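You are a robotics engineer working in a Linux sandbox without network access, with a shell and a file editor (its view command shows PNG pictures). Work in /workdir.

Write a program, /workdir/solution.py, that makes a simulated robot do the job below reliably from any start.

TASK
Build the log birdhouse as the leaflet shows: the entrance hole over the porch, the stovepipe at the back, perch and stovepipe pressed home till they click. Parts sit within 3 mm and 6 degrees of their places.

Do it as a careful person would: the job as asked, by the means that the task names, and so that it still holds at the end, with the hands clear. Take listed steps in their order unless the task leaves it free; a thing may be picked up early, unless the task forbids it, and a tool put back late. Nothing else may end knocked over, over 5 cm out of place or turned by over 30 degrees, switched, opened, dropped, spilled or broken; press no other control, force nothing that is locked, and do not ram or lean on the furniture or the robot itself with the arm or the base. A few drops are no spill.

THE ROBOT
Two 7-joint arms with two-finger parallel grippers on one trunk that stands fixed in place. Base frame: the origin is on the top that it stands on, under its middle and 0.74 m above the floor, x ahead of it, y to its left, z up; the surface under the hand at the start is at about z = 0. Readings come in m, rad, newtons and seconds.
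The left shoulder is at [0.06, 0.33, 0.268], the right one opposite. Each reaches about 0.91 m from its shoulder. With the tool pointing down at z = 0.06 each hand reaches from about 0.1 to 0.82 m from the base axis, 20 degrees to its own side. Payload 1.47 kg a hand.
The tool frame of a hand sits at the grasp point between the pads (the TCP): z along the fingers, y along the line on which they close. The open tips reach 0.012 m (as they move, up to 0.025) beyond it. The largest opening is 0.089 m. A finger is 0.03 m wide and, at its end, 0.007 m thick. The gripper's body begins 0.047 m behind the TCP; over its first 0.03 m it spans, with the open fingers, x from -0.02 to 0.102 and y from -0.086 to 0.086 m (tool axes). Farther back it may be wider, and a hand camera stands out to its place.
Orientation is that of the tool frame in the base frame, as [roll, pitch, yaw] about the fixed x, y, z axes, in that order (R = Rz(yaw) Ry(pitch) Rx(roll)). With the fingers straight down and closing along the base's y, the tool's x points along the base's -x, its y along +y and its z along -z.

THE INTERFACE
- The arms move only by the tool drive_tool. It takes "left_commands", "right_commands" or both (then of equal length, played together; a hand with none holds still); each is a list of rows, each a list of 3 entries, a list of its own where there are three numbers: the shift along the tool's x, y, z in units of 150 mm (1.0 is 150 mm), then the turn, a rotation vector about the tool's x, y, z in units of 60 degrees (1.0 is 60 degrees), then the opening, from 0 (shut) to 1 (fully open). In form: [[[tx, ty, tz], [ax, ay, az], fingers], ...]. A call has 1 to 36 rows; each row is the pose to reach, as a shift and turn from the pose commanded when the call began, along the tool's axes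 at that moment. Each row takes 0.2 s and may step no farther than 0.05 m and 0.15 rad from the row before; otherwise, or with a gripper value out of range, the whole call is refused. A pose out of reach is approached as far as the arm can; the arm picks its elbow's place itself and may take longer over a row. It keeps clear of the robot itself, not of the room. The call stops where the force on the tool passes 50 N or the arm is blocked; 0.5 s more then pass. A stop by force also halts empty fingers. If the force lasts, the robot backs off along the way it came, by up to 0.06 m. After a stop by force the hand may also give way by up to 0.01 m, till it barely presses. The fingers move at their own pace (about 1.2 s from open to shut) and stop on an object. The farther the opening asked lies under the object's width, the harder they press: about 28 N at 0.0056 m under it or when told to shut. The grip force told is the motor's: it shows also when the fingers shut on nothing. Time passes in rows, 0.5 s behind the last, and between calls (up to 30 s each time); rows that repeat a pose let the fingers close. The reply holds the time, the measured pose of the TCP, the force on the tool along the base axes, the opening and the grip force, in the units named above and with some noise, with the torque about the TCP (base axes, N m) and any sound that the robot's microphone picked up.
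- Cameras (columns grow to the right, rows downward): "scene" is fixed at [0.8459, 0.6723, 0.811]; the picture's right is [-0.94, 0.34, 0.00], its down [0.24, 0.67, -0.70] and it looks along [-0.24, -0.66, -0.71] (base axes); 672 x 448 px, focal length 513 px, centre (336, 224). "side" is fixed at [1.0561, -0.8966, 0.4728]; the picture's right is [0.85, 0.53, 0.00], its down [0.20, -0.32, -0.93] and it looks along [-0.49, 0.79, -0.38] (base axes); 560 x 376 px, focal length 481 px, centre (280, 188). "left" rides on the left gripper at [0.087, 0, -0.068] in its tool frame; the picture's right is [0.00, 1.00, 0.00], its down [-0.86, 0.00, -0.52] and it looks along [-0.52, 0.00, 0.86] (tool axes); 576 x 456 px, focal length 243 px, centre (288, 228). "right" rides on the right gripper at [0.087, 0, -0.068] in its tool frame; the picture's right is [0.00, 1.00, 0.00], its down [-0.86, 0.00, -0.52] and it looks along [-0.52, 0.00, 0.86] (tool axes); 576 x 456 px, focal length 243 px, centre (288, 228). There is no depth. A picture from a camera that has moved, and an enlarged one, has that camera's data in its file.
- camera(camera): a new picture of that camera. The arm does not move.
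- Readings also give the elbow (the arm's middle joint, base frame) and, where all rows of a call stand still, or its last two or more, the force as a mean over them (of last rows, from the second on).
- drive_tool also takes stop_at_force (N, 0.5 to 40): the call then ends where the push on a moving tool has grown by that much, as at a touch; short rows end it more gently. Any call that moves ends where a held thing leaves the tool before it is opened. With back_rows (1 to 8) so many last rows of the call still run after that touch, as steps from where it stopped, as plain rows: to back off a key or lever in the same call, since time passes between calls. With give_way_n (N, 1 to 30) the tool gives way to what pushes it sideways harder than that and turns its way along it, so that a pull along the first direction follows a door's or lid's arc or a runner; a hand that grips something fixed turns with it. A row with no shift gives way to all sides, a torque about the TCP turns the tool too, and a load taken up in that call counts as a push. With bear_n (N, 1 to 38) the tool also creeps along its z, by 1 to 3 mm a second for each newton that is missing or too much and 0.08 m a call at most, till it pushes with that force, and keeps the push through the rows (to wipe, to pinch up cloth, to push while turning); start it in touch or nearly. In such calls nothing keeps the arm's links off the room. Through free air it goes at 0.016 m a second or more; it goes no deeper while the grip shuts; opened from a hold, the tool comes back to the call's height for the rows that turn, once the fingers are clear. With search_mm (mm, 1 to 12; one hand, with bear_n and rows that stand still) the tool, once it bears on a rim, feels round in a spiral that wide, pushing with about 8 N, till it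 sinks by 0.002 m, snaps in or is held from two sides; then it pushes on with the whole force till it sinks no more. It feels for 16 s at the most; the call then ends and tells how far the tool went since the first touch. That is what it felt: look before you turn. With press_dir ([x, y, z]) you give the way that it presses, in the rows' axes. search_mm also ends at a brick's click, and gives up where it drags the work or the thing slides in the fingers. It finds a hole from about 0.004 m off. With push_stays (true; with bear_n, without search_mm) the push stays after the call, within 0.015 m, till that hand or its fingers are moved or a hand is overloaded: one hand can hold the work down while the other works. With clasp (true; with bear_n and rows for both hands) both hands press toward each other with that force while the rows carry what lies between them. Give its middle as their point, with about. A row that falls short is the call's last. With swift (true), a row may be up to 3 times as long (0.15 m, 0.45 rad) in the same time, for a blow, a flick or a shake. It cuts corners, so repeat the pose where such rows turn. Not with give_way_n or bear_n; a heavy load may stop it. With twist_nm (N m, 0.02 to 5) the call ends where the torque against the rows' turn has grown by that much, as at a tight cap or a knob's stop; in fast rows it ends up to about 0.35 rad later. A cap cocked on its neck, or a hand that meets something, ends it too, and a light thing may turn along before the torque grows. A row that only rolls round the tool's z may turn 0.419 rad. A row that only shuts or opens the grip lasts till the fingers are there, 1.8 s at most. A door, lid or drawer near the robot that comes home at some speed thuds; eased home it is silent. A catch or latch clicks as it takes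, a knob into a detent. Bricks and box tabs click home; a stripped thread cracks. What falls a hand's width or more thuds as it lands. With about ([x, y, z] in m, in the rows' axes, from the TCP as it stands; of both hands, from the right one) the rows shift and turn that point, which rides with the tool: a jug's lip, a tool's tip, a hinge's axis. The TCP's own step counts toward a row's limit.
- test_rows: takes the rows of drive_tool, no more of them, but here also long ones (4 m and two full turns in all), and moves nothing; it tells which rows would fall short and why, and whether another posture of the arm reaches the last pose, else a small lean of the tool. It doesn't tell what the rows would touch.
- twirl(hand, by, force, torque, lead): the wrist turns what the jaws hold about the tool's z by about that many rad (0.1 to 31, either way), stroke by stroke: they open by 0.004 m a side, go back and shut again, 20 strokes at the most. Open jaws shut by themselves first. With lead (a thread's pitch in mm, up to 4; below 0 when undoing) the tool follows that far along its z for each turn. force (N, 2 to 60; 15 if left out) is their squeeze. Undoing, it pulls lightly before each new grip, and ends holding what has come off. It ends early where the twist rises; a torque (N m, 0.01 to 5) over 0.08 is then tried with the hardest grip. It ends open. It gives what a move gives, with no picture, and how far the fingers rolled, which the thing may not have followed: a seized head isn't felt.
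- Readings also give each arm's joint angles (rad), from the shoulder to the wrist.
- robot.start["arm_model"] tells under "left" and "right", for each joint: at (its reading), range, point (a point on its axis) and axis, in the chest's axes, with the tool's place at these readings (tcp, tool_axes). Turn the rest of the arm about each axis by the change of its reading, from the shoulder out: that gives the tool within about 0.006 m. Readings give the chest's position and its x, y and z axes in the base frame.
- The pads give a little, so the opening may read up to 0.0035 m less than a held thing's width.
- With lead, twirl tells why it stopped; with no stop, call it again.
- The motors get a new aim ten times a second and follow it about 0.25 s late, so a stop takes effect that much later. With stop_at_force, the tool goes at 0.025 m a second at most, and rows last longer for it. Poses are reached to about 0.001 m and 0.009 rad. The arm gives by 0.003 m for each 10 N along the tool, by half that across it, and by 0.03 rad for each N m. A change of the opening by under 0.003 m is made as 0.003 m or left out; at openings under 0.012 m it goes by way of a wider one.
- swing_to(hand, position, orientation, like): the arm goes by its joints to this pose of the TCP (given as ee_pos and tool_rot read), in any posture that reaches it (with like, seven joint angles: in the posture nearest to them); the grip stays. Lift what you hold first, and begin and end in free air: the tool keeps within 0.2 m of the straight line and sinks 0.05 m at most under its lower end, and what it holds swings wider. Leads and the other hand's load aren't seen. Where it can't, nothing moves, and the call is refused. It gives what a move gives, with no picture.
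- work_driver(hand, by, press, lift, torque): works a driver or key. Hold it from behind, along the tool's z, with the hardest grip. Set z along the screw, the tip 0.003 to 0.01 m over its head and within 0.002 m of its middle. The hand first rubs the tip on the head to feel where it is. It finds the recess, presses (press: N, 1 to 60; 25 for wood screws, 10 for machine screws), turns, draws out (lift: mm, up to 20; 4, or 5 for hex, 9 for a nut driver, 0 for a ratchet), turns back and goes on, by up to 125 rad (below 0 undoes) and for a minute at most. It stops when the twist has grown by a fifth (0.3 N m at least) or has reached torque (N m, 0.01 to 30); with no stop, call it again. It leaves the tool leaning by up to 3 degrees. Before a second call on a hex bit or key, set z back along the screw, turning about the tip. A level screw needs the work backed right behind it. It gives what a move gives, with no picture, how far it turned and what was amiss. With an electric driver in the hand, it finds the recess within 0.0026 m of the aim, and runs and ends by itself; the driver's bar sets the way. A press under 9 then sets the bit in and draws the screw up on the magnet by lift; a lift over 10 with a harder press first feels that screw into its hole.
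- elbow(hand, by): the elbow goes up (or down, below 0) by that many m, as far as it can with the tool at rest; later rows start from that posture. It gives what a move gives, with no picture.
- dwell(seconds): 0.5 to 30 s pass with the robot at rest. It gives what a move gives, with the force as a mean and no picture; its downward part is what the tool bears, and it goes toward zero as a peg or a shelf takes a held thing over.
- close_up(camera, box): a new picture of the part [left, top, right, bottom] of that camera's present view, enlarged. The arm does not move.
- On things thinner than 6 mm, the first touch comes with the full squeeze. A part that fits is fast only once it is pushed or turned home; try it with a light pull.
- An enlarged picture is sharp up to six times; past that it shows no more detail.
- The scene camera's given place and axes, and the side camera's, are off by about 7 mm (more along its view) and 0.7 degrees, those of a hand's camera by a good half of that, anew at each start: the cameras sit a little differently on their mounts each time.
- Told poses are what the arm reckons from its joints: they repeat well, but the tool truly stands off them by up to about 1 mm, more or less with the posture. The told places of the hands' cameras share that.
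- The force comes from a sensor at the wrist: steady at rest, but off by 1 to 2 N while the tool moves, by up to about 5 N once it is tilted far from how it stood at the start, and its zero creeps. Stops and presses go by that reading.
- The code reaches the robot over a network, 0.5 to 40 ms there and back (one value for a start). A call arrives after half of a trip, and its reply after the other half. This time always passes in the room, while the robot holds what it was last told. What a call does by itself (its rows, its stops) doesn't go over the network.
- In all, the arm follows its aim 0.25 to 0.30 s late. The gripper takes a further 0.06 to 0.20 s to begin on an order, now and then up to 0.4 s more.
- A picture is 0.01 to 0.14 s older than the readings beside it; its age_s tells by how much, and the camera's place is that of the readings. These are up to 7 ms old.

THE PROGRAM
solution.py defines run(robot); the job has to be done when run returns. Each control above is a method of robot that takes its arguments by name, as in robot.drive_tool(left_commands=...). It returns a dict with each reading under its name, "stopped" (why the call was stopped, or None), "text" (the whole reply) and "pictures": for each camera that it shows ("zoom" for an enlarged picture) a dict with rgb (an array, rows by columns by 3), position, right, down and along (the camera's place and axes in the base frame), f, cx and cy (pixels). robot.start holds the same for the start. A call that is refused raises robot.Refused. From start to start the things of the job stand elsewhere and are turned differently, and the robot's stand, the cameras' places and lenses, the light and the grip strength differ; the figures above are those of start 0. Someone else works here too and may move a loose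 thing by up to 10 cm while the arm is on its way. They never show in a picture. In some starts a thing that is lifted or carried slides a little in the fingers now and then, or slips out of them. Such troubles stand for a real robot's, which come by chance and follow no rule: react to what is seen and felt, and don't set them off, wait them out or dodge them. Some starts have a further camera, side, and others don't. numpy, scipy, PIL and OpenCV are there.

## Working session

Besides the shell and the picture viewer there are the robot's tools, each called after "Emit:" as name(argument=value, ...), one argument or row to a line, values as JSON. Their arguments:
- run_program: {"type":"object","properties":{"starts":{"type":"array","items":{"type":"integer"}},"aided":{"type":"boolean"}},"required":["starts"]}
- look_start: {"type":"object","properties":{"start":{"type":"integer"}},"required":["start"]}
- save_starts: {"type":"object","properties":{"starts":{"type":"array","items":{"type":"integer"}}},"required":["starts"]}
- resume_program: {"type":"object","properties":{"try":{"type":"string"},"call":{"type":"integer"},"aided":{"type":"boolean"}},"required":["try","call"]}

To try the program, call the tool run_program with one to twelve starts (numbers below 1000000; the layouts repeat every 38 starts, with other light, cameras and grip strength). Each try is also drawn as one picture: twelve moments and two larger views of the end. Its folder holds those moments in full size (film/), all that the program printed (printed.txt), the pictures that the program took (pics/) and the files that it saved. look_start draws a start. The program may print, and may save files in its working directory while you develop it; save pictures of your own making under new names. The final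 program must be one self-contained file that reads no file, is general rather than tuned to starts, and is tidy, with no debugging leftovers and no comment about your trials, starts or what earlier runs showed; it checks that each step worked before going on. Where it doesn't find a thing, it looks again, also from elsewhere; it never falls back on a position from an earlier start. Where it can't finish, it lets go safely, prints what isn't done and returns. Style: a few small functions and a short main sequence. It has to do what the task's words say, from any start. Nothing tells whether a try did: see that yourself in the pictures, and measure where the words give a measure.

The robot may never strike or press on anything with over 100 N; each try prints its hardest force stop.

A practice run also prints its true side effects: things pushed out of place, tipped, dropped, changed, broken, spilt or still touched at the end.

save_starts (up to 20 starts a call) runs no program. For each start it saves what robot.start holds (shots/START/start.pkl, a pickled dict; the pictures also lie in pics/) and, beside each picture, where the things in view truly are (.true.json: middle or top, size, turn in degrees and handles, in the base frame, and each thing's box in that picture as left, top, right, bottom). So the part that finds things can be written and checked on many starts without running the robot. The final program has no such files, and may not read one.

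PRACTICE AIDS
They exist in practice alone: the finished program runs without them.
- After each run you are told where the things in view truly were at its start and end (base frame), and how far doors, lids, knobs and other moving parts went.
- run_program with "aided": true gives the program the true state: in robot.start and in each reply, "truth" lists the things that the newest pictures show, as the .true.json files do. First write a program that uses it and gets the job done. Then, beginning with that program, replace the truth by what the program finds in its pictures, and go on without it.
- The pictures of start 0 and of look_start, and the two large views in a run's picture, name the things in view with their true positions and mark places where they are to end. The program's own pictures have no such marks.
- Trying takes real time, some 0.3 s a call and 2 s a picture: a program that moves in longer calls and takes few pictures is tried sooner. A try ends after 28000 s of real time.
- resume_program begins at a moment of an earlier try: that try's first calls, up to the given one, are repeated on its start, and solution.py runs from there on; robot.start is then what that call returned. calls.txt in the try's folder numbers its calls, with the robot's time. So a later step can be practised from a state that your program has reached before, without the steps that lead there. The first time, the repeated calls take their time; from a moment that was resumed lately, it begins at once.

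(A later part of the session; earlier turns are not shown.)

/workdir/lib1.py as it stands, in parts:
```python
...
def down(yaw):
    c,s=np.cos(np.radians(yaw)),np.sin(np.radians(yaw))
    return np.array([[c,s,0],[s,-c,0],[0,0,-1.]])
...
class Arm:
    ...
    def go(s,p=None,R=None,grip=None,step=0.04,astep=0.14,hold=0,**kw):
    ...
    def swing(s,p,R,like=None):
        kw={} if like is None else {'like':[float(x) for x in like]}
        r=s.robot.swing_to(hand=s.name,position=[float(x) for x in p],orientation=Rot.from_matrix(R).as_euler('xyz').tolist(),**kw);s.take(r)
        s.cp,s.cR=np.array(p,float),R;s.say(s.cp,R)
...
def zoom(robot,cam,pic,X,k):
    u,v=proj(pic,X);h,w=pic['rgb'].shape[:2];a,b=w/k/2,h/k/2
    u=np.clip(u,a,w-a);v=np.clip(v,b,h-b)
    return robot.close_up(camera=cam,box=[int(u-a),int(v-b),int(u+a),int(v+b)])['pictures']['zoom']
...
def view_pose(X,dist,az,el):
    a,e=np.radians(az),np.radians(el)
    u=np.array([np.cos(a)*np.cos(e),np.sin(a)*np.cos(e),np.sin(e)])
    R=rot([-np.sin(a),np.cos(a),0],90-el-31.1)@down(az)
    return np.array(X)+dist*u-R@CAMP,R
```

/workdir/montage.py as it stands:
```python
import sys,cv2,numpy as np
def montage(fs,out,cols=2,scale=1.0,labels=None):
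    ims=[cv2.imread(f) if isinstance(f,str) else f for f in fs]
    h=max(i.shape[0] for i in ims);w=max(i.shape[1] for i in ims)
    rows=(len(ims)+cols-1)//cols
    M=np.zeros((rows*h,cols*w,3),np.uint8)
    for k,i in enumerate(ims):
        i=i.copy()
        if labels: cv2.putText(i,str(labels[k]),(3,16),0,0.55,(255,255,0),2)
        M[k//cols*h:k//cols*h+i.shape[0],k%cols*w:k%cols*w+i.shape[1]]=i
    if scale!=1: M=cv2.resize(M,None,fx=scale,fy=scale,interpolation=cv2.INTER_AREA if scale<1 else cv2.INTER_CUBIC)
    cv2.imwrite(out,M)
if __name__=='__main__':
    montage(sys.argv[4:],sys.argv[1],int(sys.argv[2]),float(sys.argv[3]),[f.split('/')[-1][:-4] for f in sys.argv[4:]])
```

View /workdir/v/a.png

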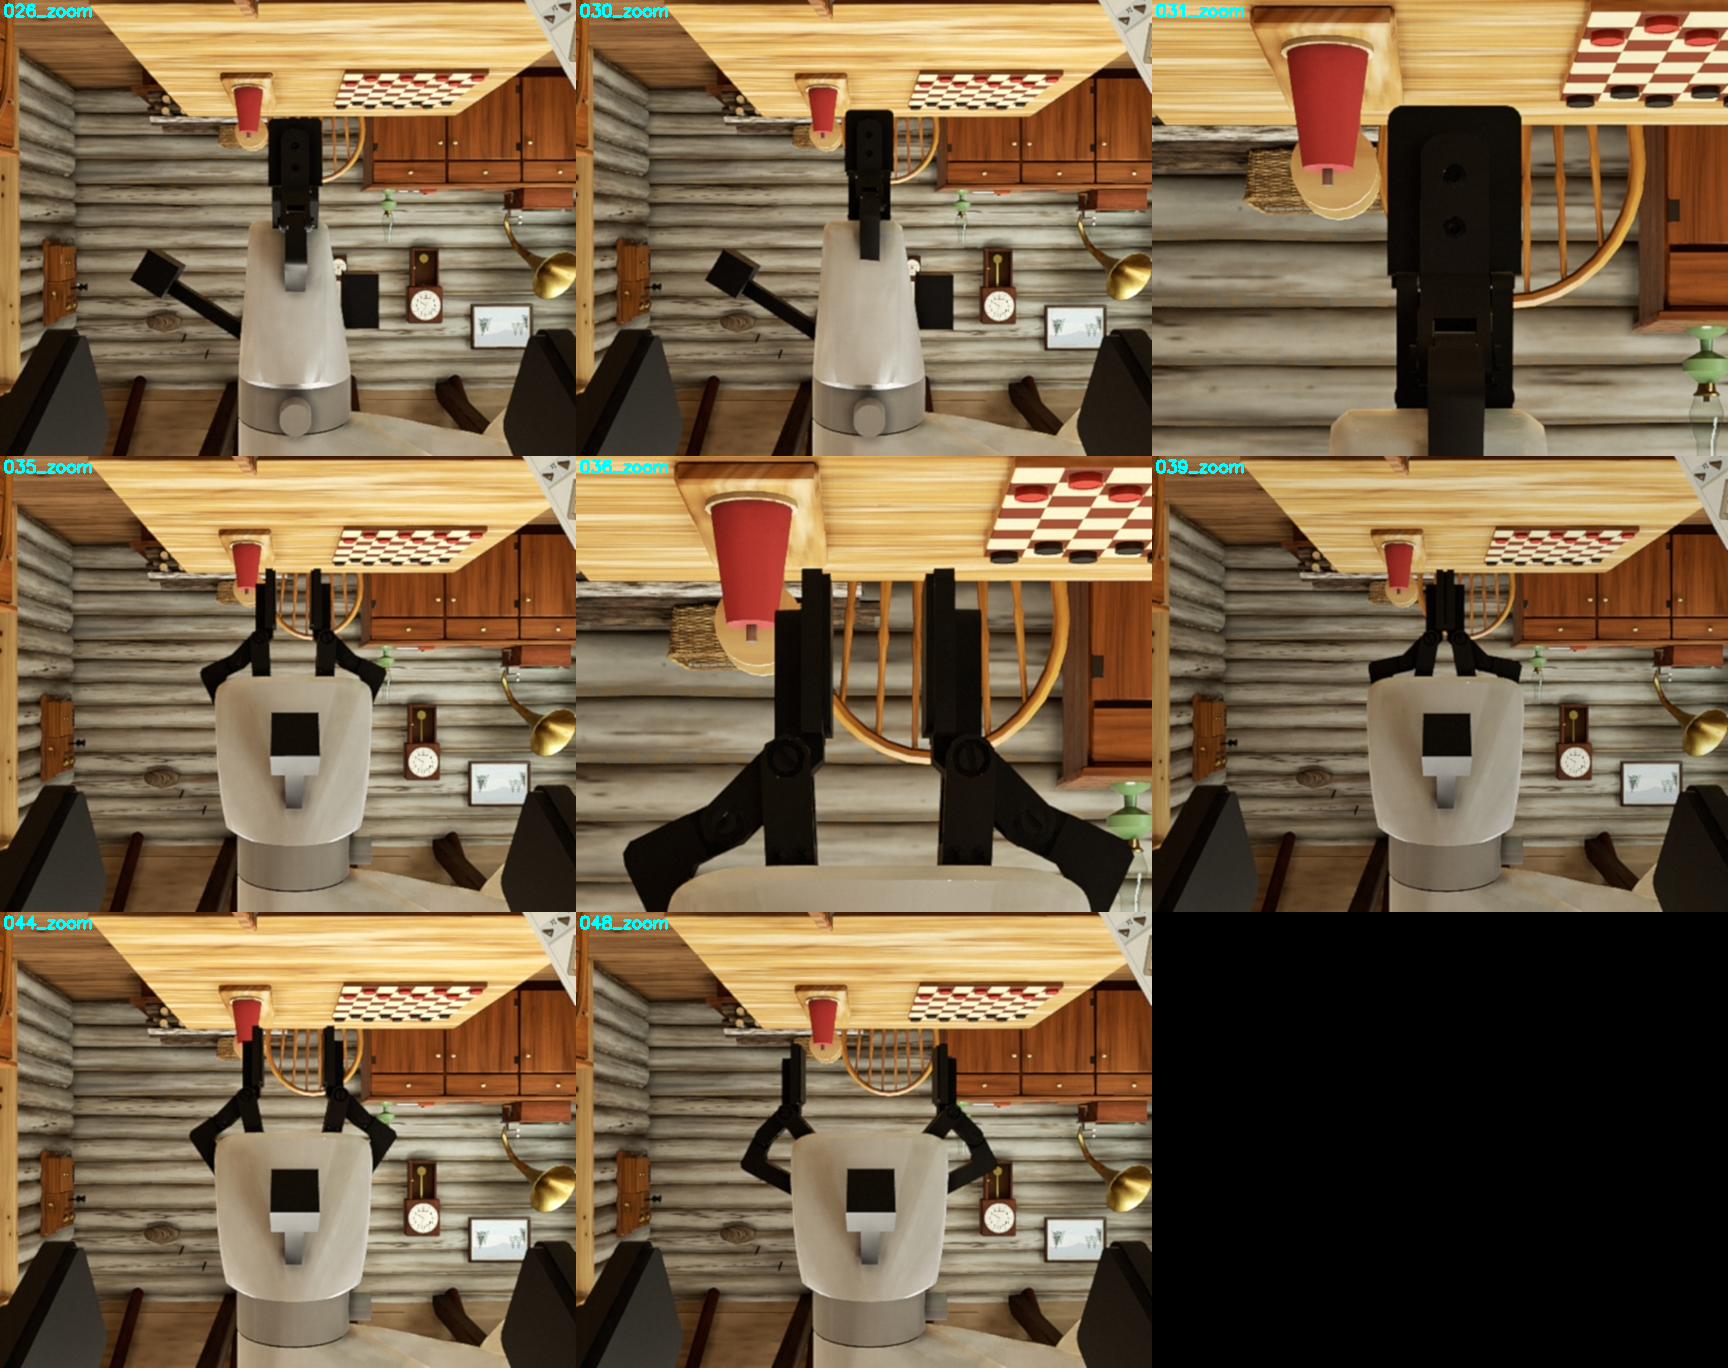

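```bash
cd /workdir; for f in runs/007_start0/pics/*{right,left}.json; do echo -n "$(basename $f) "; cat $f; echo; done; ls runs/007_start0/pics/*zoom.json | head -3 | xargs cat; head -20 runs/007_start0/calls.txt | cut -c1-200
```

```text
000_right.json {"position": [0.2866, -0.2731, 0.3688], "right": [-0.0012, 1.0, 0.0023], "down": [0.8554, -0.0002, 0.5181], "along": [0.5181, 0.0026, -0.8554], "f": 243.1, "cx": 288.0, "cy": 228.0, "age_s": 0.089}
005_right.json {"position": [0.4504, -0.2431, 0.367], "right": [1.0, -0.0013, -0.0003], "down": [-0.001, -0.8564, 0.5162], "along": [-0.001, -0.5162, -0.8564], "f": 243.1, "cx": 288.0, "cy": 228.0, "age_s": 0.094}
007_right.json {"position": [0.4504, -0.2431, 0.3671], "right": [1.0, -0.0013, -0.0003], "down": [-0.001, -0.8564, 0.5162], "along": [-0.0009, -0.5162, -0.8564], "f": 243.1, "cx": 288.0, "cy": 228.0, "age_s": 0.088}
009_right.json {"position": [0.4504, -0.2431, 0.3671], "right": [1.0, -0.0013, -0.0003], "down": [-0.001, -0.8564, 0.5162], "along": [-0.0009, -0.5162, -0.8564], "f": 243.1, "cx": 288.0, "cy": 228.0, "age_s": 0.071}
025_right.json {"position": [0.4501, -0.2602, 0.3496], "right": [-1.0, -0.0008, 0.0063], "down": [0.0063, -0.002, 1.0], "along": [-0.0008, 1.0, 0.002], "f": 243.1, "cx": 288.0, "cy": 228.0, "age_s": 0.069}
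029_right.json {"position": [0.4506, -0.2604, 0.3497], "right": [-1.0, -0.0008, 0.0007], "down": [0.0007, -0.0006, 1.0], "along": [-0.0008, 1.0, 0.0006], "f": 243.1, "cx": 288.0, "cy": 228.0, "age_s": 0.084}
034_right.json {"position": [0.4506, -0.2604, 0.3497], "right": [-1.0, -0.0008, 0.0007], "down": [0.0007, -0.0006, 1.0], "along": [-0.0008, 1.0, 0.0006], "f": 243.1, "cx": 288.0, "cy": 228.0, "age_s": 0.075}
038_right.json {"position": [0.4506, -0.2604, 0.3497], "right": [-1.0, -0.0008, 0.0007], "down": [0.0007, -0.0006, 1.0], "along": [-0.0008, 1.0, 0.0006], "f": 243.1, "cx": 288.0, "cy": 228.0, "age_s": 0.076}
043_right.json {"position": [0.4506, -0.2604, 0.3497], "right": [-1.0, -0.0008, 0.0007], "down": [0.0007, -0.0007, 1.0], "along": [-0.0008, 1.0, 0.0007], "f": 243.1, "cx": 288.0, "cy": 228.0, "age_s": 0.087}
047_right.json {"position": [0.4506, -0.2604, 0.3497], "right": [-1.0, -0.0008, 0.0007], "down": [0.0007, -0.0006, 1.0], "along": [-0.0008, 1.0, 0.0007], "f": 243.1, "cx": 288.0, "cy": 228.0, "age_s": 0.078}
000_left.json {"position": [0.3578, 0.1272, 0.3236], "right": [0.0016, 1.0, 0.0016], "down": [0.8563, -0.0021, 0.5166], "along": [0.5166, 0.0006, -0.8563], "f": 243.1, "cx": 288.0, "cy": 228.0, "age_s": 0.086}
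032_left.json {"position": [0.5364, 0.0987, 0.3655], "right": [-0.0004, -1.0, -0.0034], "down": [-0.8544, -0.0014, 0.5196], "along": [-0.5196, 0.0032, -0.8544], "f": 243.1, "cx": 288.0, "cy": 228.0, "age_s": 0.084}
040_left.json {"position": [0.4496, 0.0124, 0.3664], "right": [-1.0, 0.0007, 0.0004], "down": [0.0008, 0.8556, 0.5176], "along": [0.0, 0.5176, -0.8556], "f": 243.1, "cx": 288.0, "cy": 228.0, "age_s": 0.089}
045_left.json {"position": [0.4496, 0.0124, 0.3664], "right": [-1.0, 0.0007, 0.0005], "down": [0.0008, 0.8556, 0.5176], "along": [0.0, 0.5176, -0.8556], "f": 243.1, "cx": 288.0, "cy": 228.0, "age_s": 0.09}
049_left.json {"position": [0.4496, 0.0124, 0.3663], "right": [-1.0, 0.0007, 0.0006], "down": [0.0008, 0.8556, 0.5176], "along": [-0.0001, 0.5176, -0.8556], "f": 243.1, "cx": 288.0, "cy": 228.0, "age_s": 0.068}
{"position": [0.4501, -0.2603, 0.3493], "right": [-1.0, -0.0008, 0.0073], "down": [0.0073, -0.0022, 1.0], "along": [-0.0007, 1.0, 0.0022], "f": 534.5, "cx": 290.2, "cy": 229.1, "age_s": 0.065}{"position": [0.4506, -0.2604, 0.3497], "right": [-1.0, -0.0008, 0.0007], "down": [0.0007, -0.0006, 1.0], "along": [-0.0008, 1.0, 0.0006], "f": 534.5, "cx": 288.0, "cy": 229.1, "age_s": 0.08}{"position": [0.4506, -0.2604, 0.3497], "right": [-1.0, -0.0008, 0.0007], "down": [0.0007, -0.0006, 1.0], "along": [-0.0008, 1.0, 0.0006], "f": 1458.8, "cx": 288.0, "cy": 432.0, "age_s": 0.067}1 1.8 s swing_to
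2 4.2 s swing_to
3 5.4 s drive_tool
4 5.4 s camera
5 6.6 s drive_tool
6 6.6 s camera
7 7.8 s drive_tool
8 7.8 s camera
9 8.5 s drive_tool
10 9.7 s drive_tool
11 10.8 s drive_tool
12 11.6 s drive_tool
13 12.4 s drive_tool
14 13.1 s drive_tool
15 13.9 s drive_tool
16 15.0 s drive_tool
17 18.0 s drive_tool
18 20.9 s drive_tool
19 23.9 s drive_tool
20 27.2 s drive_tool
```

```bash
cd /workdir; cat lib1.py > solution.py; cat >> solution.py <<'E'
def run(robot):
    L=Arm(robot,'left');R=Arm(robot,'right')
    L.go([0.5,0.15,0.2],down(270))
    for x in (0.62,0.66,0.68,0.70,0.72,0.735,0.75,0.77):
        L.go([x,0.15,0.14],hold=1)
    L.go([0.6,0.15,0.2],hold=1)
    L.go([0.6,0.15,0.2],down(180),hold=1)
    L.go(*view_pose([0.58,0.15,0.02],0.24,180,90),step=0.02,astep=0.05)
    print(L.r['text'])
    L.go([0.4,0.3,0.3],down(270))
    R.swing([0.45,-0.33,0.3],down(90),[0,0,0,2,0,1.2,-1.5])
    for x in (0.62,0.68,0.70,0.72,0.735,0.75,0.77):
        R.go([x,-0.49,0.08],hold=1)
    R.go([0.6,-0.2,0.15])
    for y in (-0.1,-0.06,-0.03,0):
        R.go([0.70,y,0.08],hold=1)
    print(robot.test_rows(right_commands=R and [[[0.3,0,0],[0,0,0],1]]))
E
```

```text
(no output)
```

Emit:
run_program(
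  starts=[0],
)

```text
start 0: the program ran to its end; ended at 40 s after 27 calls; force stops 0; side effects: none; picture: runs/008_start0/film.png
truly, at the start (base frame, m): split sill log middle [0.715, 0.001, 0.011], turned -82.0 degrees; split sill log middle [0.634, -0.05, 0.014], turned 90.0 degrees; notched log middle [0.701, -0.251, 0.02], turned 99.0 degrees; notched log middle [0.67, -0.42, 0.02], turned 90.0 degrees; notched log middle [0.616, -0.25, 0.02], turned 90.0 degrees; notched log middle [0.616, -0.42, 0.02], turned 90.0 degrees; notched log middle [0.562, -0.25, 0.02], turned 90.0 degrees; notched log middle [0.562, -0.42, 0.02], turned 90.0 degrees; notched log middle [0.508, -0.25, 0.02], turned 90.0 degrees; notched log middle [0.508, -0.42, 0.02], turned 90.0 degrees; notched log middle [0.454, -0.25, 0.02], turned 90.0 degrees; notched log middle [0.454, -0.42, 0.02], turned 90.0 degrees; notched log middle [0.368, -0.246, 0.02], turned 72.0 degrees; notched log middle [0.404, -0.446, 0.02], turned -97.0 degrees; entrance gable middle [0.409, 0.078, 0.049], turned -159.0 degrees; plain gable middle [0.566, 0.088, 0.049], turned 173.0 degrees
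truly, at the end (base frame, m): split sill log middle [0.715, 0.001, 0.011], turned -82.0 degrees; split sill log middle [0.634, -0.05, 0.014], turned 90.0 degrees; notched log middle [0.701, -0.251, 0.02], turned 99.0 degrees; notched log middle [0.67, -0.42, 0.02], turned 90.0 degrees; notched log middle [0.616, -0.25, 0.02], turned 90.0 degrees; notched log middle [0.616, -0.42, 0.02], turned 90.0 degrees; notched log middle [0.562, -0.25, 0.02], turned 90.0 degrees; notched log middle [0.562, -0.42, 0.02], turned 90.0 degrees; notched log middle [0.508, -0.25, 0.02], turned 90.0 degrees; notched log middle [0.508, -0.42, 0.02], turned 90.0 degrees; notched log middle [0.454, -0.25, 0.02], turned 90.0 degrees; notched log middle [0.454, -0.42, 0.02], turned 90.0 degrees; notched log middle [0.368, -0.246, 0.02], turned 72.0 degrees; notched log middle [0.404, -0.446, 0.02], turned -97.0 degrees; entrance gable middle [0.409, 0.078, 0.049], turned -159.0 degrees; plain gable middle [0.566, 0.088, 0.049], turned 173.0 degrees
] q [-0.18   0.904 -0.096  1.127  0.082  1.119 -1.847] F [-0.1 -0.2  0. ] gap 0.0887 0.1 None ['hardest press of base, trunk or arm so far', 'stops so far']
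right t 30.8 to [ 0.735 -0.49   0.08 ] err [-0.3  0.2 -0.6] [-0.06  0.21  0.01] q [-0.183  0.981 -0.093  0.99   0.08   1.178 -1.838] F [-0.1 -0.1 -0.1] gap 0.0887 0.0 None ['hardest press of base, trunk or arm so far', 'stops so far']
right t 31.8 to [ 0.75 -0.49  0.08] err [-0.1  0.1 -0.5] [-0.06  0.21  0.01] q [-0.19   1.084 -0.087  0.803  0.079  1.26  -1.826] F [ 0.1 -0.2 -0.2] gap 0.0887 0.1 None ['hardest press of base, trunk or arm so far', 'stops so far']
right t 32.7 to [ 0.77 -0.49  0.08] err [-6.3  0.3  0. ] [-0.06  0.09  0.01] q [-0.204  1.276 -0.08   0.45   0.075  1.417 -1.81 ] F [0.1 0.2 0. ] gap 0.0887 0.0 None ['hardest press of base, trunk or arm so far', 'stops so far']
right t 35.2 to [ 0.6  -0.2   0.15] err [-6.5  0.3 -0.3] [-0.17 -0.21  0.01] q [ 0.237  0.339  0.003  1.838 -0.005  0.963 -1.326] F [0.4 0.1 0. ] gap 0.0887 0.0 None ['hardest press of base, trunk or arm so far', 'stops so far']
right t 36.9 to [ 0.7  -0.1   0.08] err [-6.   0.3 -0.1] [-0.11 -0.09  0.01] q [ 0.33   0.874  0.031  1.175 -0.03   1.091 -1.208] F [ 0.2 -0.1  0.3] gap 0.0887 0.0 None ['hardest press of base, trunk or arm so far', 'stops so far']
right t 38.1 to [ 0.7  -0.06  0.08] err [-6.2  0.2 -0.8] [-0.11 -0.09  0.01] q [ 0.382  0.948  0.038  1.047 -0.037  1.147 -1.152] F [ 0.   0.1 -0.2] gap 0.0887 0.0 None ['hardest press of base, trunk or arm so far', 'stops so far']
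right t 39.0 to [ 0.7  -0.03  0.08] err [-6.2  0.4 -0.1] [-0.11 -0.09  0.13] q [ 0.422  1.025  0.042  0.909 -0.04   1.208 -1.114] F [-0.2  0.1  0. ] gap 0.0887 0.1 None ['hardest press of base, trunk or arm so far', 'stops so far']
right t 40.0 to [0.7  0.   0.08] err [-5.9  0.8 -0.4] [-0.11 -0.09  0.13] q [ 0.464  1.143  0.045  0.695 -0.044  1.304 -1.077] F [0.3 0.1 0.4] gap 0.0887 0.1 None ['hardest press of base, trunk or arm so far', 'stops so far']
{'stopped': None, 'text': 'right hand would fall short: row 1 (row 1: the arm is stretched; short by 0.027 m and 0.0 rad; no clear posture reaches the last pose from here; it does with the tool turned by [0.192, -0.192, 0.0] rad about the base axes)', 'right hand would fall short': 'row 1 (row 1: the arm is stretched; short by 0.027 m and 0.0 rad; no clear posture reaches the last pose from here; it does with the tool turned by [0.192, -0.192, 0.0] rad about the base axes)', 'pictures': {}}
```

```bash
cd /workdir; cat runs/008_start0/printed.txt | cut -c1-320 | head -34
```

```text
left t 3.0 to [0.5  0.15 0.2 ] err [ 0.1 -0.1 -0.4] [-0.06  0.32  0.1 ] q [ 0.668  0.052 -0.286  2.065  0.021  1.03  -1.196] F [-0.4  0.1  0.1] gap 0.0887 0.0 None []
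left t 4.5 to [0.62 0.15 0.14] err [ 0.4  0.  -0.6] [-0.06  0.32 -0.01] q [ 0.567  0.503 -0.312  1.646  0.176  1.025 -1.374] F [-0.2  0.2 -0.1] gap 0.0887 0.0 None []
left t 5.7 to [0.66 0.15 0.14] err [-0.4  0.1 -0.3] [ 0.    0.32 -0.01] q [ 0.508  0.634 -0.295  1.436  0.195  1.105 -1.393] F [-0.5  0.2  0. ] gap 0.0887 0.1 None []
left t 6.7 to [0.68 0.15 0.14] err [-0.2  0.4 -0.6] [ 0.    0.32 -0.01] q [ 0.475  0.71  -0.284  1.311  0.204  1.154 -1.398] F [-0.5 -0.1 -0.2] gap 0.0887 0.1 None []
left t 7.6 to [0.7  0.15 0.14] err [-0.1 -0.3 -0.4] [-0.11  0.03 -0.01] q [ 0.443  0.787 -0.274  1.178  0.209  1.203 -1.398] F [-0.7  0.5 -0.1] gap 0.0887 0.1 None []
left t 8.6 to [0.72 0.15 0.14] err [ 0.   0.1 -0.1] [-0.11  0.03  0.1 ] q [ 0.405  0.887 -0.264  1.004  0.213  1.274 -1.396] F [-0.5 -0.1  0.2] gap 0.0887 0.1 None []
left t 9.6 to [0.735 0.15  0.14 ] err [ 0.2 -0.5  0.9] [-0.11 -0.21 -0.01] q [ 0.372  0.979 -0.251  0.834  0.216  1.346 -1.389] F [-0.2 -0.1  0.2] gap 0.0887 0.1 None ['the left upper arm leant on something, up to 21 N']
left t 10.5 to [0.75 0.15 0.14] err [-5.9 -2.2  9.3] [-0.4  -1.01 -0.01] q [ 0.356  1.023 -0.246  0.735  0.216  1.384 -1.382] F [-0.6  0.1 -0.3] gap 0.0887 0.0 stopped in row 2 (left hand): the arm was blocked (upper arm on something outside); the commanded pose is now the measured one ['the left upper arm leant on som
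left t 11.4 to [0.77 0.15 0.14] err [-22.5  -3.5  14.9] [-0.11 -0.57 -0.05] q [ 0.351  1.037 -0.244  0.693  0.216  1.398 -1.381] F [0.  0.3 0.6] gap 0.0887 0.1 stopped in row 2 (left hand): the arm was blocked (upper arm on something outside); the commanded pose is now the measured one ['the left upper arm leant on som
left t 12.9 to [0.6  0.15 0.2 ] err [-0.7  0.2 -0.1] [-0.   -0.11  0.  ] q [ 0.562  0.339 -0.278  1.705  0.103  1.08  -1.319] F [-0.3  0.1  0.2] gap 0.0887 0.0 None ['the left upper arm leant on something, up to 48 N', 'hardest press of base, trunk or arm so far', 'stops so far']
left t 16.1 to [0.6  0.15 0.2 ] err [-0.3  0.1  0.1] [-0.09 -0.06 -0.09] q [ 0.398  0.353 -0.089  1.669  0.037  1.121 -2.845] F [-0.3  0.   0.2] gap 0.0887 0.1 None ['hardest press of base, trunk or arm so far', 'stops so far']
left t 18.8 to [0.6199 0.15   0.1577] err [-1.0875 -0.9    12.2083] [-0.08 -4.51  0.02] q [ 0.269  1.014 -0.026  0.651  0.143  1.925 -2.875] F [ 0.9 -0.9 -1. ] gap 0.0887 0.0 stopped in row 11 (left hand): the arm was blocked (upper arm on something outside); the commanded pose is now the measured one ['the left upper 
clock: 18.8
left_ee_pos: [0.6188, 0.1491, 0.1699]
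left_tool_rot: [-3.14, -0.464, -3.142]
left_force: [0.9, -0.9, -1.0]
left_ft_torque: [0.14, 0.17, -0.07]
left_finger_gap: 0.0887
left_grasp_force: 0.0
left_joint angles: [0.269, 1.014, -0.026, 0.651, 0.143, 1.925, -2.875]
left_elbow: [0.3272, 0.258, 0.378]
left hand out of reach, approached as far as the arm can: row 11 (row 11: the arm is stretched; short by 0.004 m and 0.035 rad)
right_ee_pos: [0.3728, -0.2738, 0.3023]
right_tool_rot: [3.14, 0.002, -3.14]
right_force: [-0.1, 0.1, -0.1]
right_ft_torque: [-0.03, -0.01, 0.0]
right_finger_gap: 0.0887
right_grasp_force: 0.1
right_joint angles: [1.236, -0.833, -0.728, 2.302, -0.515, 1.532, -2.426]
right_elbow: [0.03, -0.521, 0.494]
left joints allow a turn about the tool's z of: [0.175, -6.109]
the left upper arm leant on something, up to 53 N
chest position: [0.0002, -0.0001, 0.2679]
chest axes: [[1.0, 0.0, 0.0002], [0.0, 1.0, 0.0005], [-0.0002, -0.0005, 1.0]]
```

```bash
cd /workdir; ls runs/008_start0/film; python3 montage.py v/a.png 2 1 runs/008_start0/film/03*.png runs/008_start0/film/05*.png shots/0/pics/000_scene.png shots/0/pics/000_side.png
```

```text
00_0s.png
01_6s.png
02_6s.png
03_11s.png
04_19s.png
05_19s.png
06_24s.png
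07_24s.png
08_30s.png
09_35s.png
10_35s.png
11_40s.png
```

View /workdir/v/a.png

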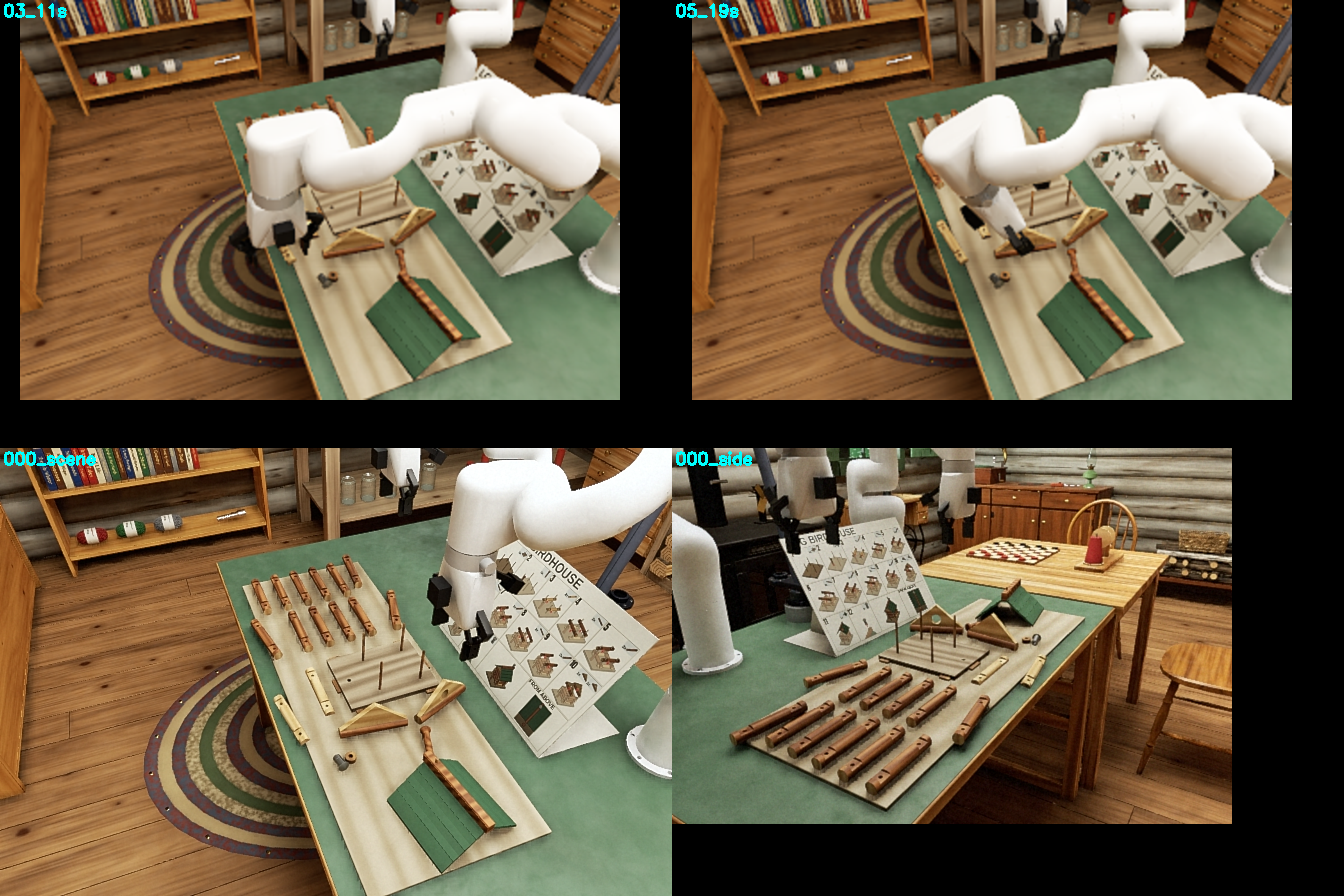

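```bash
cd /workdir; cat > tools.py <<'E'
import numpy as np,cv2,json,pickle,glob
from montage import montage
np.set_printoptions(precision=4,suppress=True,linewidth=170)
def load(f):
    p=json.load(open(f[:-4]+'.json'));p['rgb']=cv2.imread(f)[...,::-1].copy();return p
def ray(p,uv):
    d=np.array(p['along'])+np.array(p['right'])*(uv[0]-p['cx'])/p['f']+np.array(p['down'])*(uv[1]-p['cy'])/p['f']
    return np.array(p['position']),d/np.linalg.norm(d)
def tri(obs):
    A=0;b=0
    for p,uv in obs:
        o,d=ray(p,uv);M=np.eye(3)-np.outer(d,d);A=A+M;b=b+M@o
    return np.linalg.solve(A,b)
def onz(p,uv,z):
    o,d=ray(p,uv);return o+d*(z-o[2])/d[2]
def proj(p,X):
    d=np.array(X)-np.array(p['position']);z=d@np.array(p['along'])
    return np.stack([p['cx']+p['f']*(d@np.array(p['right']))/z,p['cy']+p['f']*(d@np.array(p['down']))/z],-1)
def rect(p,z,x0=0.1,x1=0.8,y0=-0.65,y1=0.65,res=0.002):
    X,Y=np.meshgrid(np.arange(x0,x1,res),np.arange(y0,y1,res),indexing='ij')
    uv=proj(p,np.stack([X,Y,0*X+z],-1)).astype(np.float32)
    return cv2.remap(p['rgb'],uv[...,0]-.5,uv[...,1]-.5,cv2.INTER_LINEAR)
def start(i): return pickle.load(open(f'shots/{i}/start.pkl','rb'))
E
python3 - <<'E'
from tools import *
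s=start(0)['pictures']
print(tri([(s['scene'],(658,190)),(s['side'],(231,69))]), onz(s['scene'],(541,309),0),onz(s['side'],(160,212),0))
ims=[]
for i in range(20):
    p=start(i)['pictures']['scene'];im=rect(p,0.009,res=0.0033)[...,::-1].copy()
    for x in np.arange(0.2,0.8,0.1): cv2.line(im,(0,int((x-.1)/.0033)),(400,int((x-.1)/.0033)),(255,0,0),1) if abs(x-.7)<.01 or abs(x-.3)<.01 else 0
    cv2.line(im,(197,0),(197,300),(255,0,0),1)
    ims.append(im)
montage(ims,'v/a.png',4,1,list(range(20)))
E
```

```text
[0.1583 0.2694 0.2625] [0.2832 0.2642 0.    ] [ 0.2897 -0.1855  0.    ]
```

View /workdir/v/a.png

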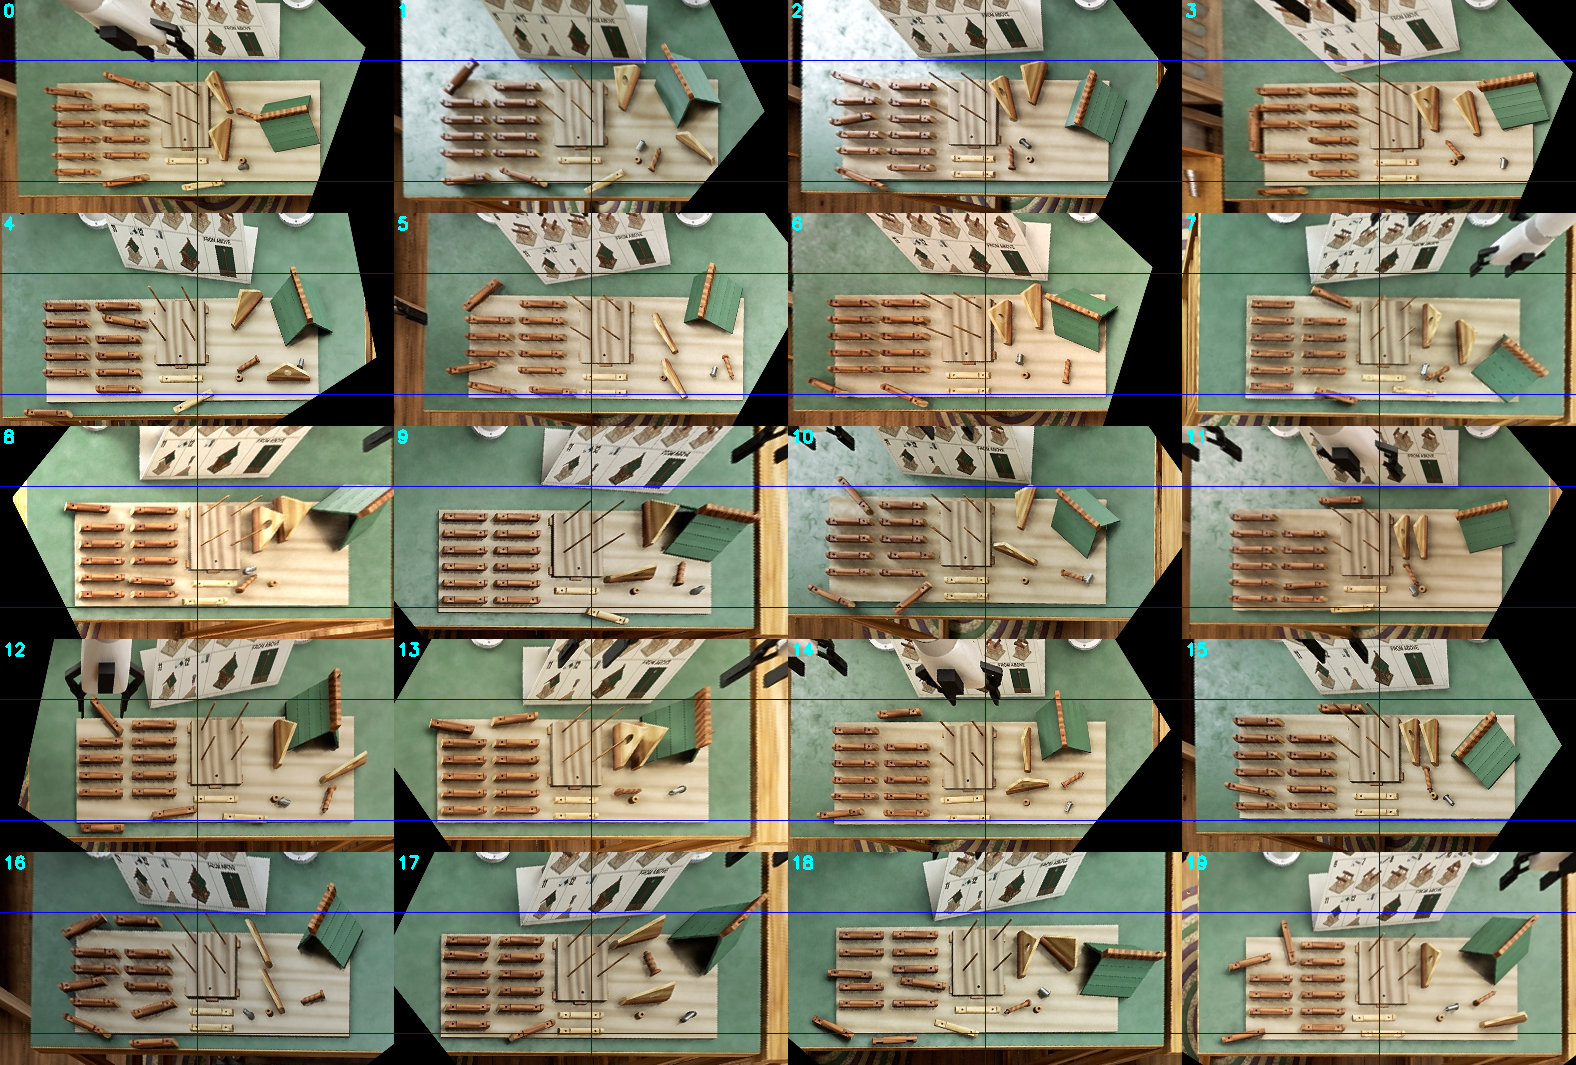

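```bash
cd /workdir; python3 - <<'E'
from tools import *
D='runs/006_start0/pics/'
a=load(D+'045_zoom.png');b=load(D+'049_zoom.png');c=load(D+'003_left.png')
def A(x,y):return (x/0.9,(y-1231)/0.9)
def B(x,y):return ((x-1037)/0.9,(y-1231)/0.9)
print('hole',tri([(a,A(249.5,1531)),(b,B(1388.5,1424))]))
print('tip FL',tri([(a,A(429,1394)),(b,B(1330,1385))]))
print('tip FR',tri([(a,A(173,1395)),(b,B(1325,1544))]))
print('foot FL',tri([(a,A(333,1443)),(b,B(1322,1360))]))
print('foot FR',tri([(a,A(171,1443)),(b,B(1318,1483))]))
for n,uv in (('c1',A(121,1571)),('c2',A(379,1571))):print(n,onz(a,uv,0.02))
for uv in (B(1135,1312),B(1435,1312),B(1412,1516),B(1186,1361)):print(onz(b,uv,0.02))
z=load(D+'004_zoom.png')
def Z(x,y):return ((x-518)/0.9,y/0.9)
print('perch',[onz(z,Z(*p),0.019) for p in((680,82),(928,161),(962,170),(706,42),(692,129),(936,133),(921,189))])
z=load(D+'005_zoom.png')
def Z(x,y):return ((x-1037)/0.9,y/0.9)
print('pipe',[onz(z,Z(*p),0.02) for p in((1226,215),(1382,197),(1343,152),(1360,250),(1228,174),(1236,253),(1272,110))])
z=load(D+'011_zoom.png')
def Z(x,y):return ((x-1037)/0.9,(y-410)/0.9)
y=load(D+'016_zoom.png')
def Y(x,y):return ((x-518)/0.9,(y-821)/0.9)
print('roof eaves',[tri([(z,Z(*p)),(y,Y(*q))]) for p,q in (((1154,501),(911,849)),((1386,457),(909,1050)),((1201,744),(632,901)),((1432,704),(706,1077)),((1172,617),(772,1004)),((1122,627),(764,934)),((1463,564),(808,1158)))])
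E
```

```text
hole [ 0.5656 -0.0463  0.0239]
tip FL [ 0.515  -0.0002  0.1038]
tip FR [ 0.5151 -0.0931  0.1035]
foot FL [0.5156 0.     0.0247]
foot FR [ 0.5153 -0.0932  0.0266]
c1 [ 0.5888 -0.1244  0.02  ]
c2 [0.5891 0.0345 0.02  ]
[0.3909 0.0315 0.02  ]
[0.592  0.0319 0.02  ]
[ 0.5937 -0.126   0.02  ]
[ 0.4218 -0.001   0.02  ]
perch [array([0.4651, 0.1271, 0.019 ]), array([0.4876, 0.1966, 0.019 ]), array([0.4901, 0.2062, 0.019 ]), array([0.4543, 0.1345, 0.019 ]), array([0.4781, 0.1303, 0.019 ]), array([0.4799, 0.1989, 0.019 ]), array([0.4953, 0.1947, 0.019 ])]
pipe [array([0.657, 0.128, 0.02 ]), array([0.6531, 0.1646, 0.02  ]), array([0.6423, 0.1555, 0.02  ]), array([0.6657, 0.1594, 0.02  ]), array([0.6472, 0.1286, 0.02  ]), array([0.6661, 0.1302, 0.02  ]), array([0.6322, 0.139 , 0.02  ])]
roof eaves [array([0.4425, 0.2129, 0.0081]), array([0.4123, 0.3722, 0.0064]), array([0.6086, 0.2443, 0.0072]), array([0.581 , 0.4035, 0.0058]), array([0.5218, 0.2514, 0.1021]), array([0.5259, 0.2226, 0.0889]), array([0.4972, 0.3919, 0.0924])]
```

```bash
cd /workdir; cat lib1.py > solution.py; cat >> solution.py <<'E'
def run(robot):
    L=Arm(robot,'left');R=Arm(robot,'right')
    def look(A,X,d,az,el,zs,like=None):
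        p,M=view_pose(X,d,az,el)
        sg=1 if A.name=='left' else -1
        try: A.swing(p,M,like or [0.5,0.3,0,1.8,0,1.1,np.radians((az+180)%360-180)*(1 if sg>0 else -1)+0.5*sg])
        except robot.Refused as e: print('refused',e);return
        A.go(hold=3)
        pic=A.pic()
        for Y,k in zs: zoom(robot,A.name,pic,Y,k)
    base=[0.48,-0.05,0.05]
    L.swing([0.4,0.4,0.3],down(270))
    R.swing([0.45,-0.33,0.3],down(90),[0,0,0,2,0,1.2,-1.5])
    for az,el,d in ((0,60,.27),(0,88,.27),(90,55,.27),(90,85,.27),(170,60,.27),(-90,50,.27),(-45,40,.3),(45,40,.3)):
        look(R,base,d,az,el,[(base,1.6)]+([([0.508,-0.25,0.02],2.5)] if az in(0,-90) else []))
    look(R,[0.4,-0.25,0.02],0.22,-150,25,[([0.368,-0.246,0.02],2.5),([0.35,-0.31,0.02],6)])
    R.swing([0.4,-0.45,0.3],down(90),[0,0,0,2,0,1.2,-1.5])
    for az,el,d in ((0,60,.27),(0,88,.27),(-90,55,.27),(-90,85,.27),(-170,60,.27),(90,50,.3),(45,40,.3)):
        look(L,base,d,az,el,[(base,1.6)])
    perch=[0.478,0.166,0.02];pipe=[0.655,0.145,0.02];roof=[0.511,0.308,0.05];g1=[0.409,0.078,0.049];g2=[0.566,0.088,0.049]
    for az,el,d in ((0,88,.24),(0,50,.24),(90,60,.3),(-90,55,.24),(-45,40,.26),(-160,60,.24)):
        look(L,[0.55,0.15,0.03],d,az,el,[(perch,3.5),(pipe,5),(g2,2),(g1,2)])
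    for az,el,d in ((10,85,.3),(10,40,.3),(100,35,.3),(-80,35,.3),(-80,15,.3),(-160,60,.3)):
        look(L,roof,d,az,el,[(roof,1.6)])
E
```

```text
(no output)
```

Emit:
run_program(
  starts=[0],
)

```text
start 0: the program ran to its end; ended at 120 s after 134 calls; force stops 0; side effects: none; picture: runs/009_start0/film.png
truly, at the start (base frame, m): split sill log middle [0.715, 0.001, 0.011], turned -82.0 degrees; split sill log middle [0.634, -0.05, 0.014], turned 90.0 degrees; notched log middle [0.701, -0.251, 0.02], turned 99.0 degrees; notched log middle [0.67, -0.42, 0.02], turned 90.0 degrees; notched log middle [0.616, -0.25, 0.02], turned 90.0 degrees; notched log middle [0.616, -0.42, 0.02], turned 90.0 degrees; notched log middle [0.562, -0.25, 0.02], turned 90.0 degrees; notched log middle [0.562, -0.42, 0.02], turned 90.0 degrees; notched log middle [0.508, -0.25, 0.02], turned 90.0 degrees; notched log middle [0.508, -0.42, 0.02], turned 90.0 degrees; notched log middle [0.454, -0.25, 0.02], turned 90.0 degrees; notched log middle [0.454, -0.42, 0.02], turned 90.0 degrees; notched log middle [0.368, -0.246, 0.02], turned 72.0 degrees; notched log middle [0.404, -0.446, 0.02], turned -97.0 degrees; entrance gable middle [0.409, 0.078, 0.049], turned -159.0 degrees; plain gable middle [0.566, 0.088, 0.049], turned 173.0 degrees
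truly, at the end (base frame, m): split sill log middle [0.715, 0.001, 0.011], turned -82.0 degrees; split sill log middle [0.634, -0.05, 0.014], turned 90.0 degrees; notched log middle [0.701, -0.251, 0.02], turned 99.0 degrees; notched log middle [0.67, -0.42, 0.02], turned 90.0 degrees; notched log middle [0.616, -0.25, 0.02], turned 90.0 degrees; notched log middle [0.616, -0.42, 0.02], turned 90.0 degrees; notched log middle [0.562, -0.25, 0.02], turned 90.0 degrees; notched log middle [0.562, -0.42, 0.02], turned 90.0 degrees; notched log middle [0.508, -0.25, 0.02], turned 90.0 degrees; notched log middle [0.508, -0.42, 0.02], turned 90.0 degrees; notched log middle [0.454, -0.25, 0.02], turned 90.0 degrees; notched log middle [0.454, -0.42, 0.02], turned 90.0 degrees; notched log middle [0.368, -0.246, 0.02], turned 72.0 degrees; notched log middle [0.404, -0.446, 0.02], turned -97.0 degrees; entrance gable middle [0.409, 0.078, 0.049], turned -159.0 degrees; plain gable middle [0.566, 0.088, 0.049], turned 173.0 degrees
-0.405  0.616  0.564] F [-1.9  0.7  0.5] gap 0.0887 0.1 None []
  cam in tool [ 0.0857  0.0006 -0.0665] [-0.5173 -0.002   0.8559] [-0.0016  1.0001  0.0014]
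left t 102.2 to [0.6349 0.3298 0.2076] err [ 0.0098  0.2548 -0.4294] [-0.19 -0.03  0.09] q [-0.108  0.712  0.148  1.059 -0.031  1.698  0.195] F [ 0.8 -0.7 -0.3] gap 0.0887 0.2 None []
left t 103.5 to [0.6349 0.3298 0.2076] err [ 0.0098  0.6548 -0.2294] [-0.3  -0.05  0.13] q [-0.11   0.712  0.148  1.059 -0.03   1.698  0.194] F [ 0.9 -0.4 -0.1] gap 0.0887 0.2 None []
  cam in tool [ 0.0867  0.001  -0.0663] [-0.5171 -0.0021  0.856 ] [-0.0001  1.      0.0026]
left t 105.7 to [0.4869 0.4449 0.1961] err [-0.4523 -0.1484  0.4348] [ 0.02 -0.08  0.13] q [-0.611  0.021  0.161  2.131  0.44   1.147  1.08 ] F [0.2 0.6 1.1] gap 0.0887 0.1 None ['the left upper arm leant on something, up to 7 N']
left t 107.0 to [0.4869 0.4449 0.1961] err [-0.3523 -0.0484  0.4348] [ 0.02 -0.08 -0.04] q [-0.611  0.023  0.161  2.129  0.438  1.147  1.079] F [0.2 0.6 0.9] gap 0.0887 0.0 None []
  cam in tool [ 0.0866  0.0001 -0.0659] [-0.5157 -0.0003  0.8567] [-0.      0.9999  0.0004]
left t 110.0 to [0.5351 0.1711 0.1961] err [-0.0477 -0.6516  0.1348] [ 0.01 -0.08 -0.14] q [ 0.595  0.325 -0.14   1.723 -0.297  1.361 -0.84 ] F [-0.7 -0.7 -0.6] gap 0.0887 0.0 None []
left t 111.3 to [0.5351 0.1711 0.1961] err [ 0.0523 -0.2516  0.0348] [ 0.01 -0.08 -0.02] q [ 0.593  0.325 -0.14   1.723 -0.297  1.36  -0.84 ] F [-0.6 -0.6 -0.6] gap 0.0887 0.1 None []
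  cam in tool [ 0.0878 -0.     -0.0669] [-0.5183  0.0007  0.8552] [ 0.0002  1.     -0.0007]
left t 113.5 to [0.5424 0.1301 0.1397] err [ 0.3336 -0.2123 -0.1947] [-0.16  0.21 -0.05] q [ 0.969  0.761 -0.497  1.386 -0.232  1.578 -0.834] F [-1.3 -1.6 -1.8] gap 0.0887 0.0 None []
left t 114.8 to [0.5424 0.1301 0.1397] err [ 0.3336 -0.2123 -0.1947] [-0.16  0.21 -0.05] q [ 0.969  0.761 -0.497  1.386 -0.232  1.578 -0.834] F [-1.2 -1.5 -1.7] gap 0.0887 0.0 None []
  cam in tool [ 0.088   0.0005 -0.0671] [-0.5184 -0.0005  0.8551] [-0.0006  1.      0.0002]
left t 118.4 to [0.4506 0.286  0.2411] err [ 0.1244 -0.6073  0.2502] [ 0.15 -0.14 -0.03] q [ 0.527 -0.271 -0.382  2.26  -0.101  1.152 -2.592] F [-0.2  0.2  0.3] gap 0.0887 0.1 None []
left t 119.7 to [0.4506 0.286  0.2411] err [ 0.2244 -0.5073  0.2502] [ 0.15 -0.14  0.09] q [ 0.527 -0.271 -0.382  2.26  -0.103  1.152 -2.592] F [-0.1  0.3  0.2] gap 0.0887 0.1 None []
  cam in tool [ 0.0867 -0.0006 -0.0661] [-0.517   0.0005  0.856 ] [-0.0008  1.0001 -0.001 ]
```

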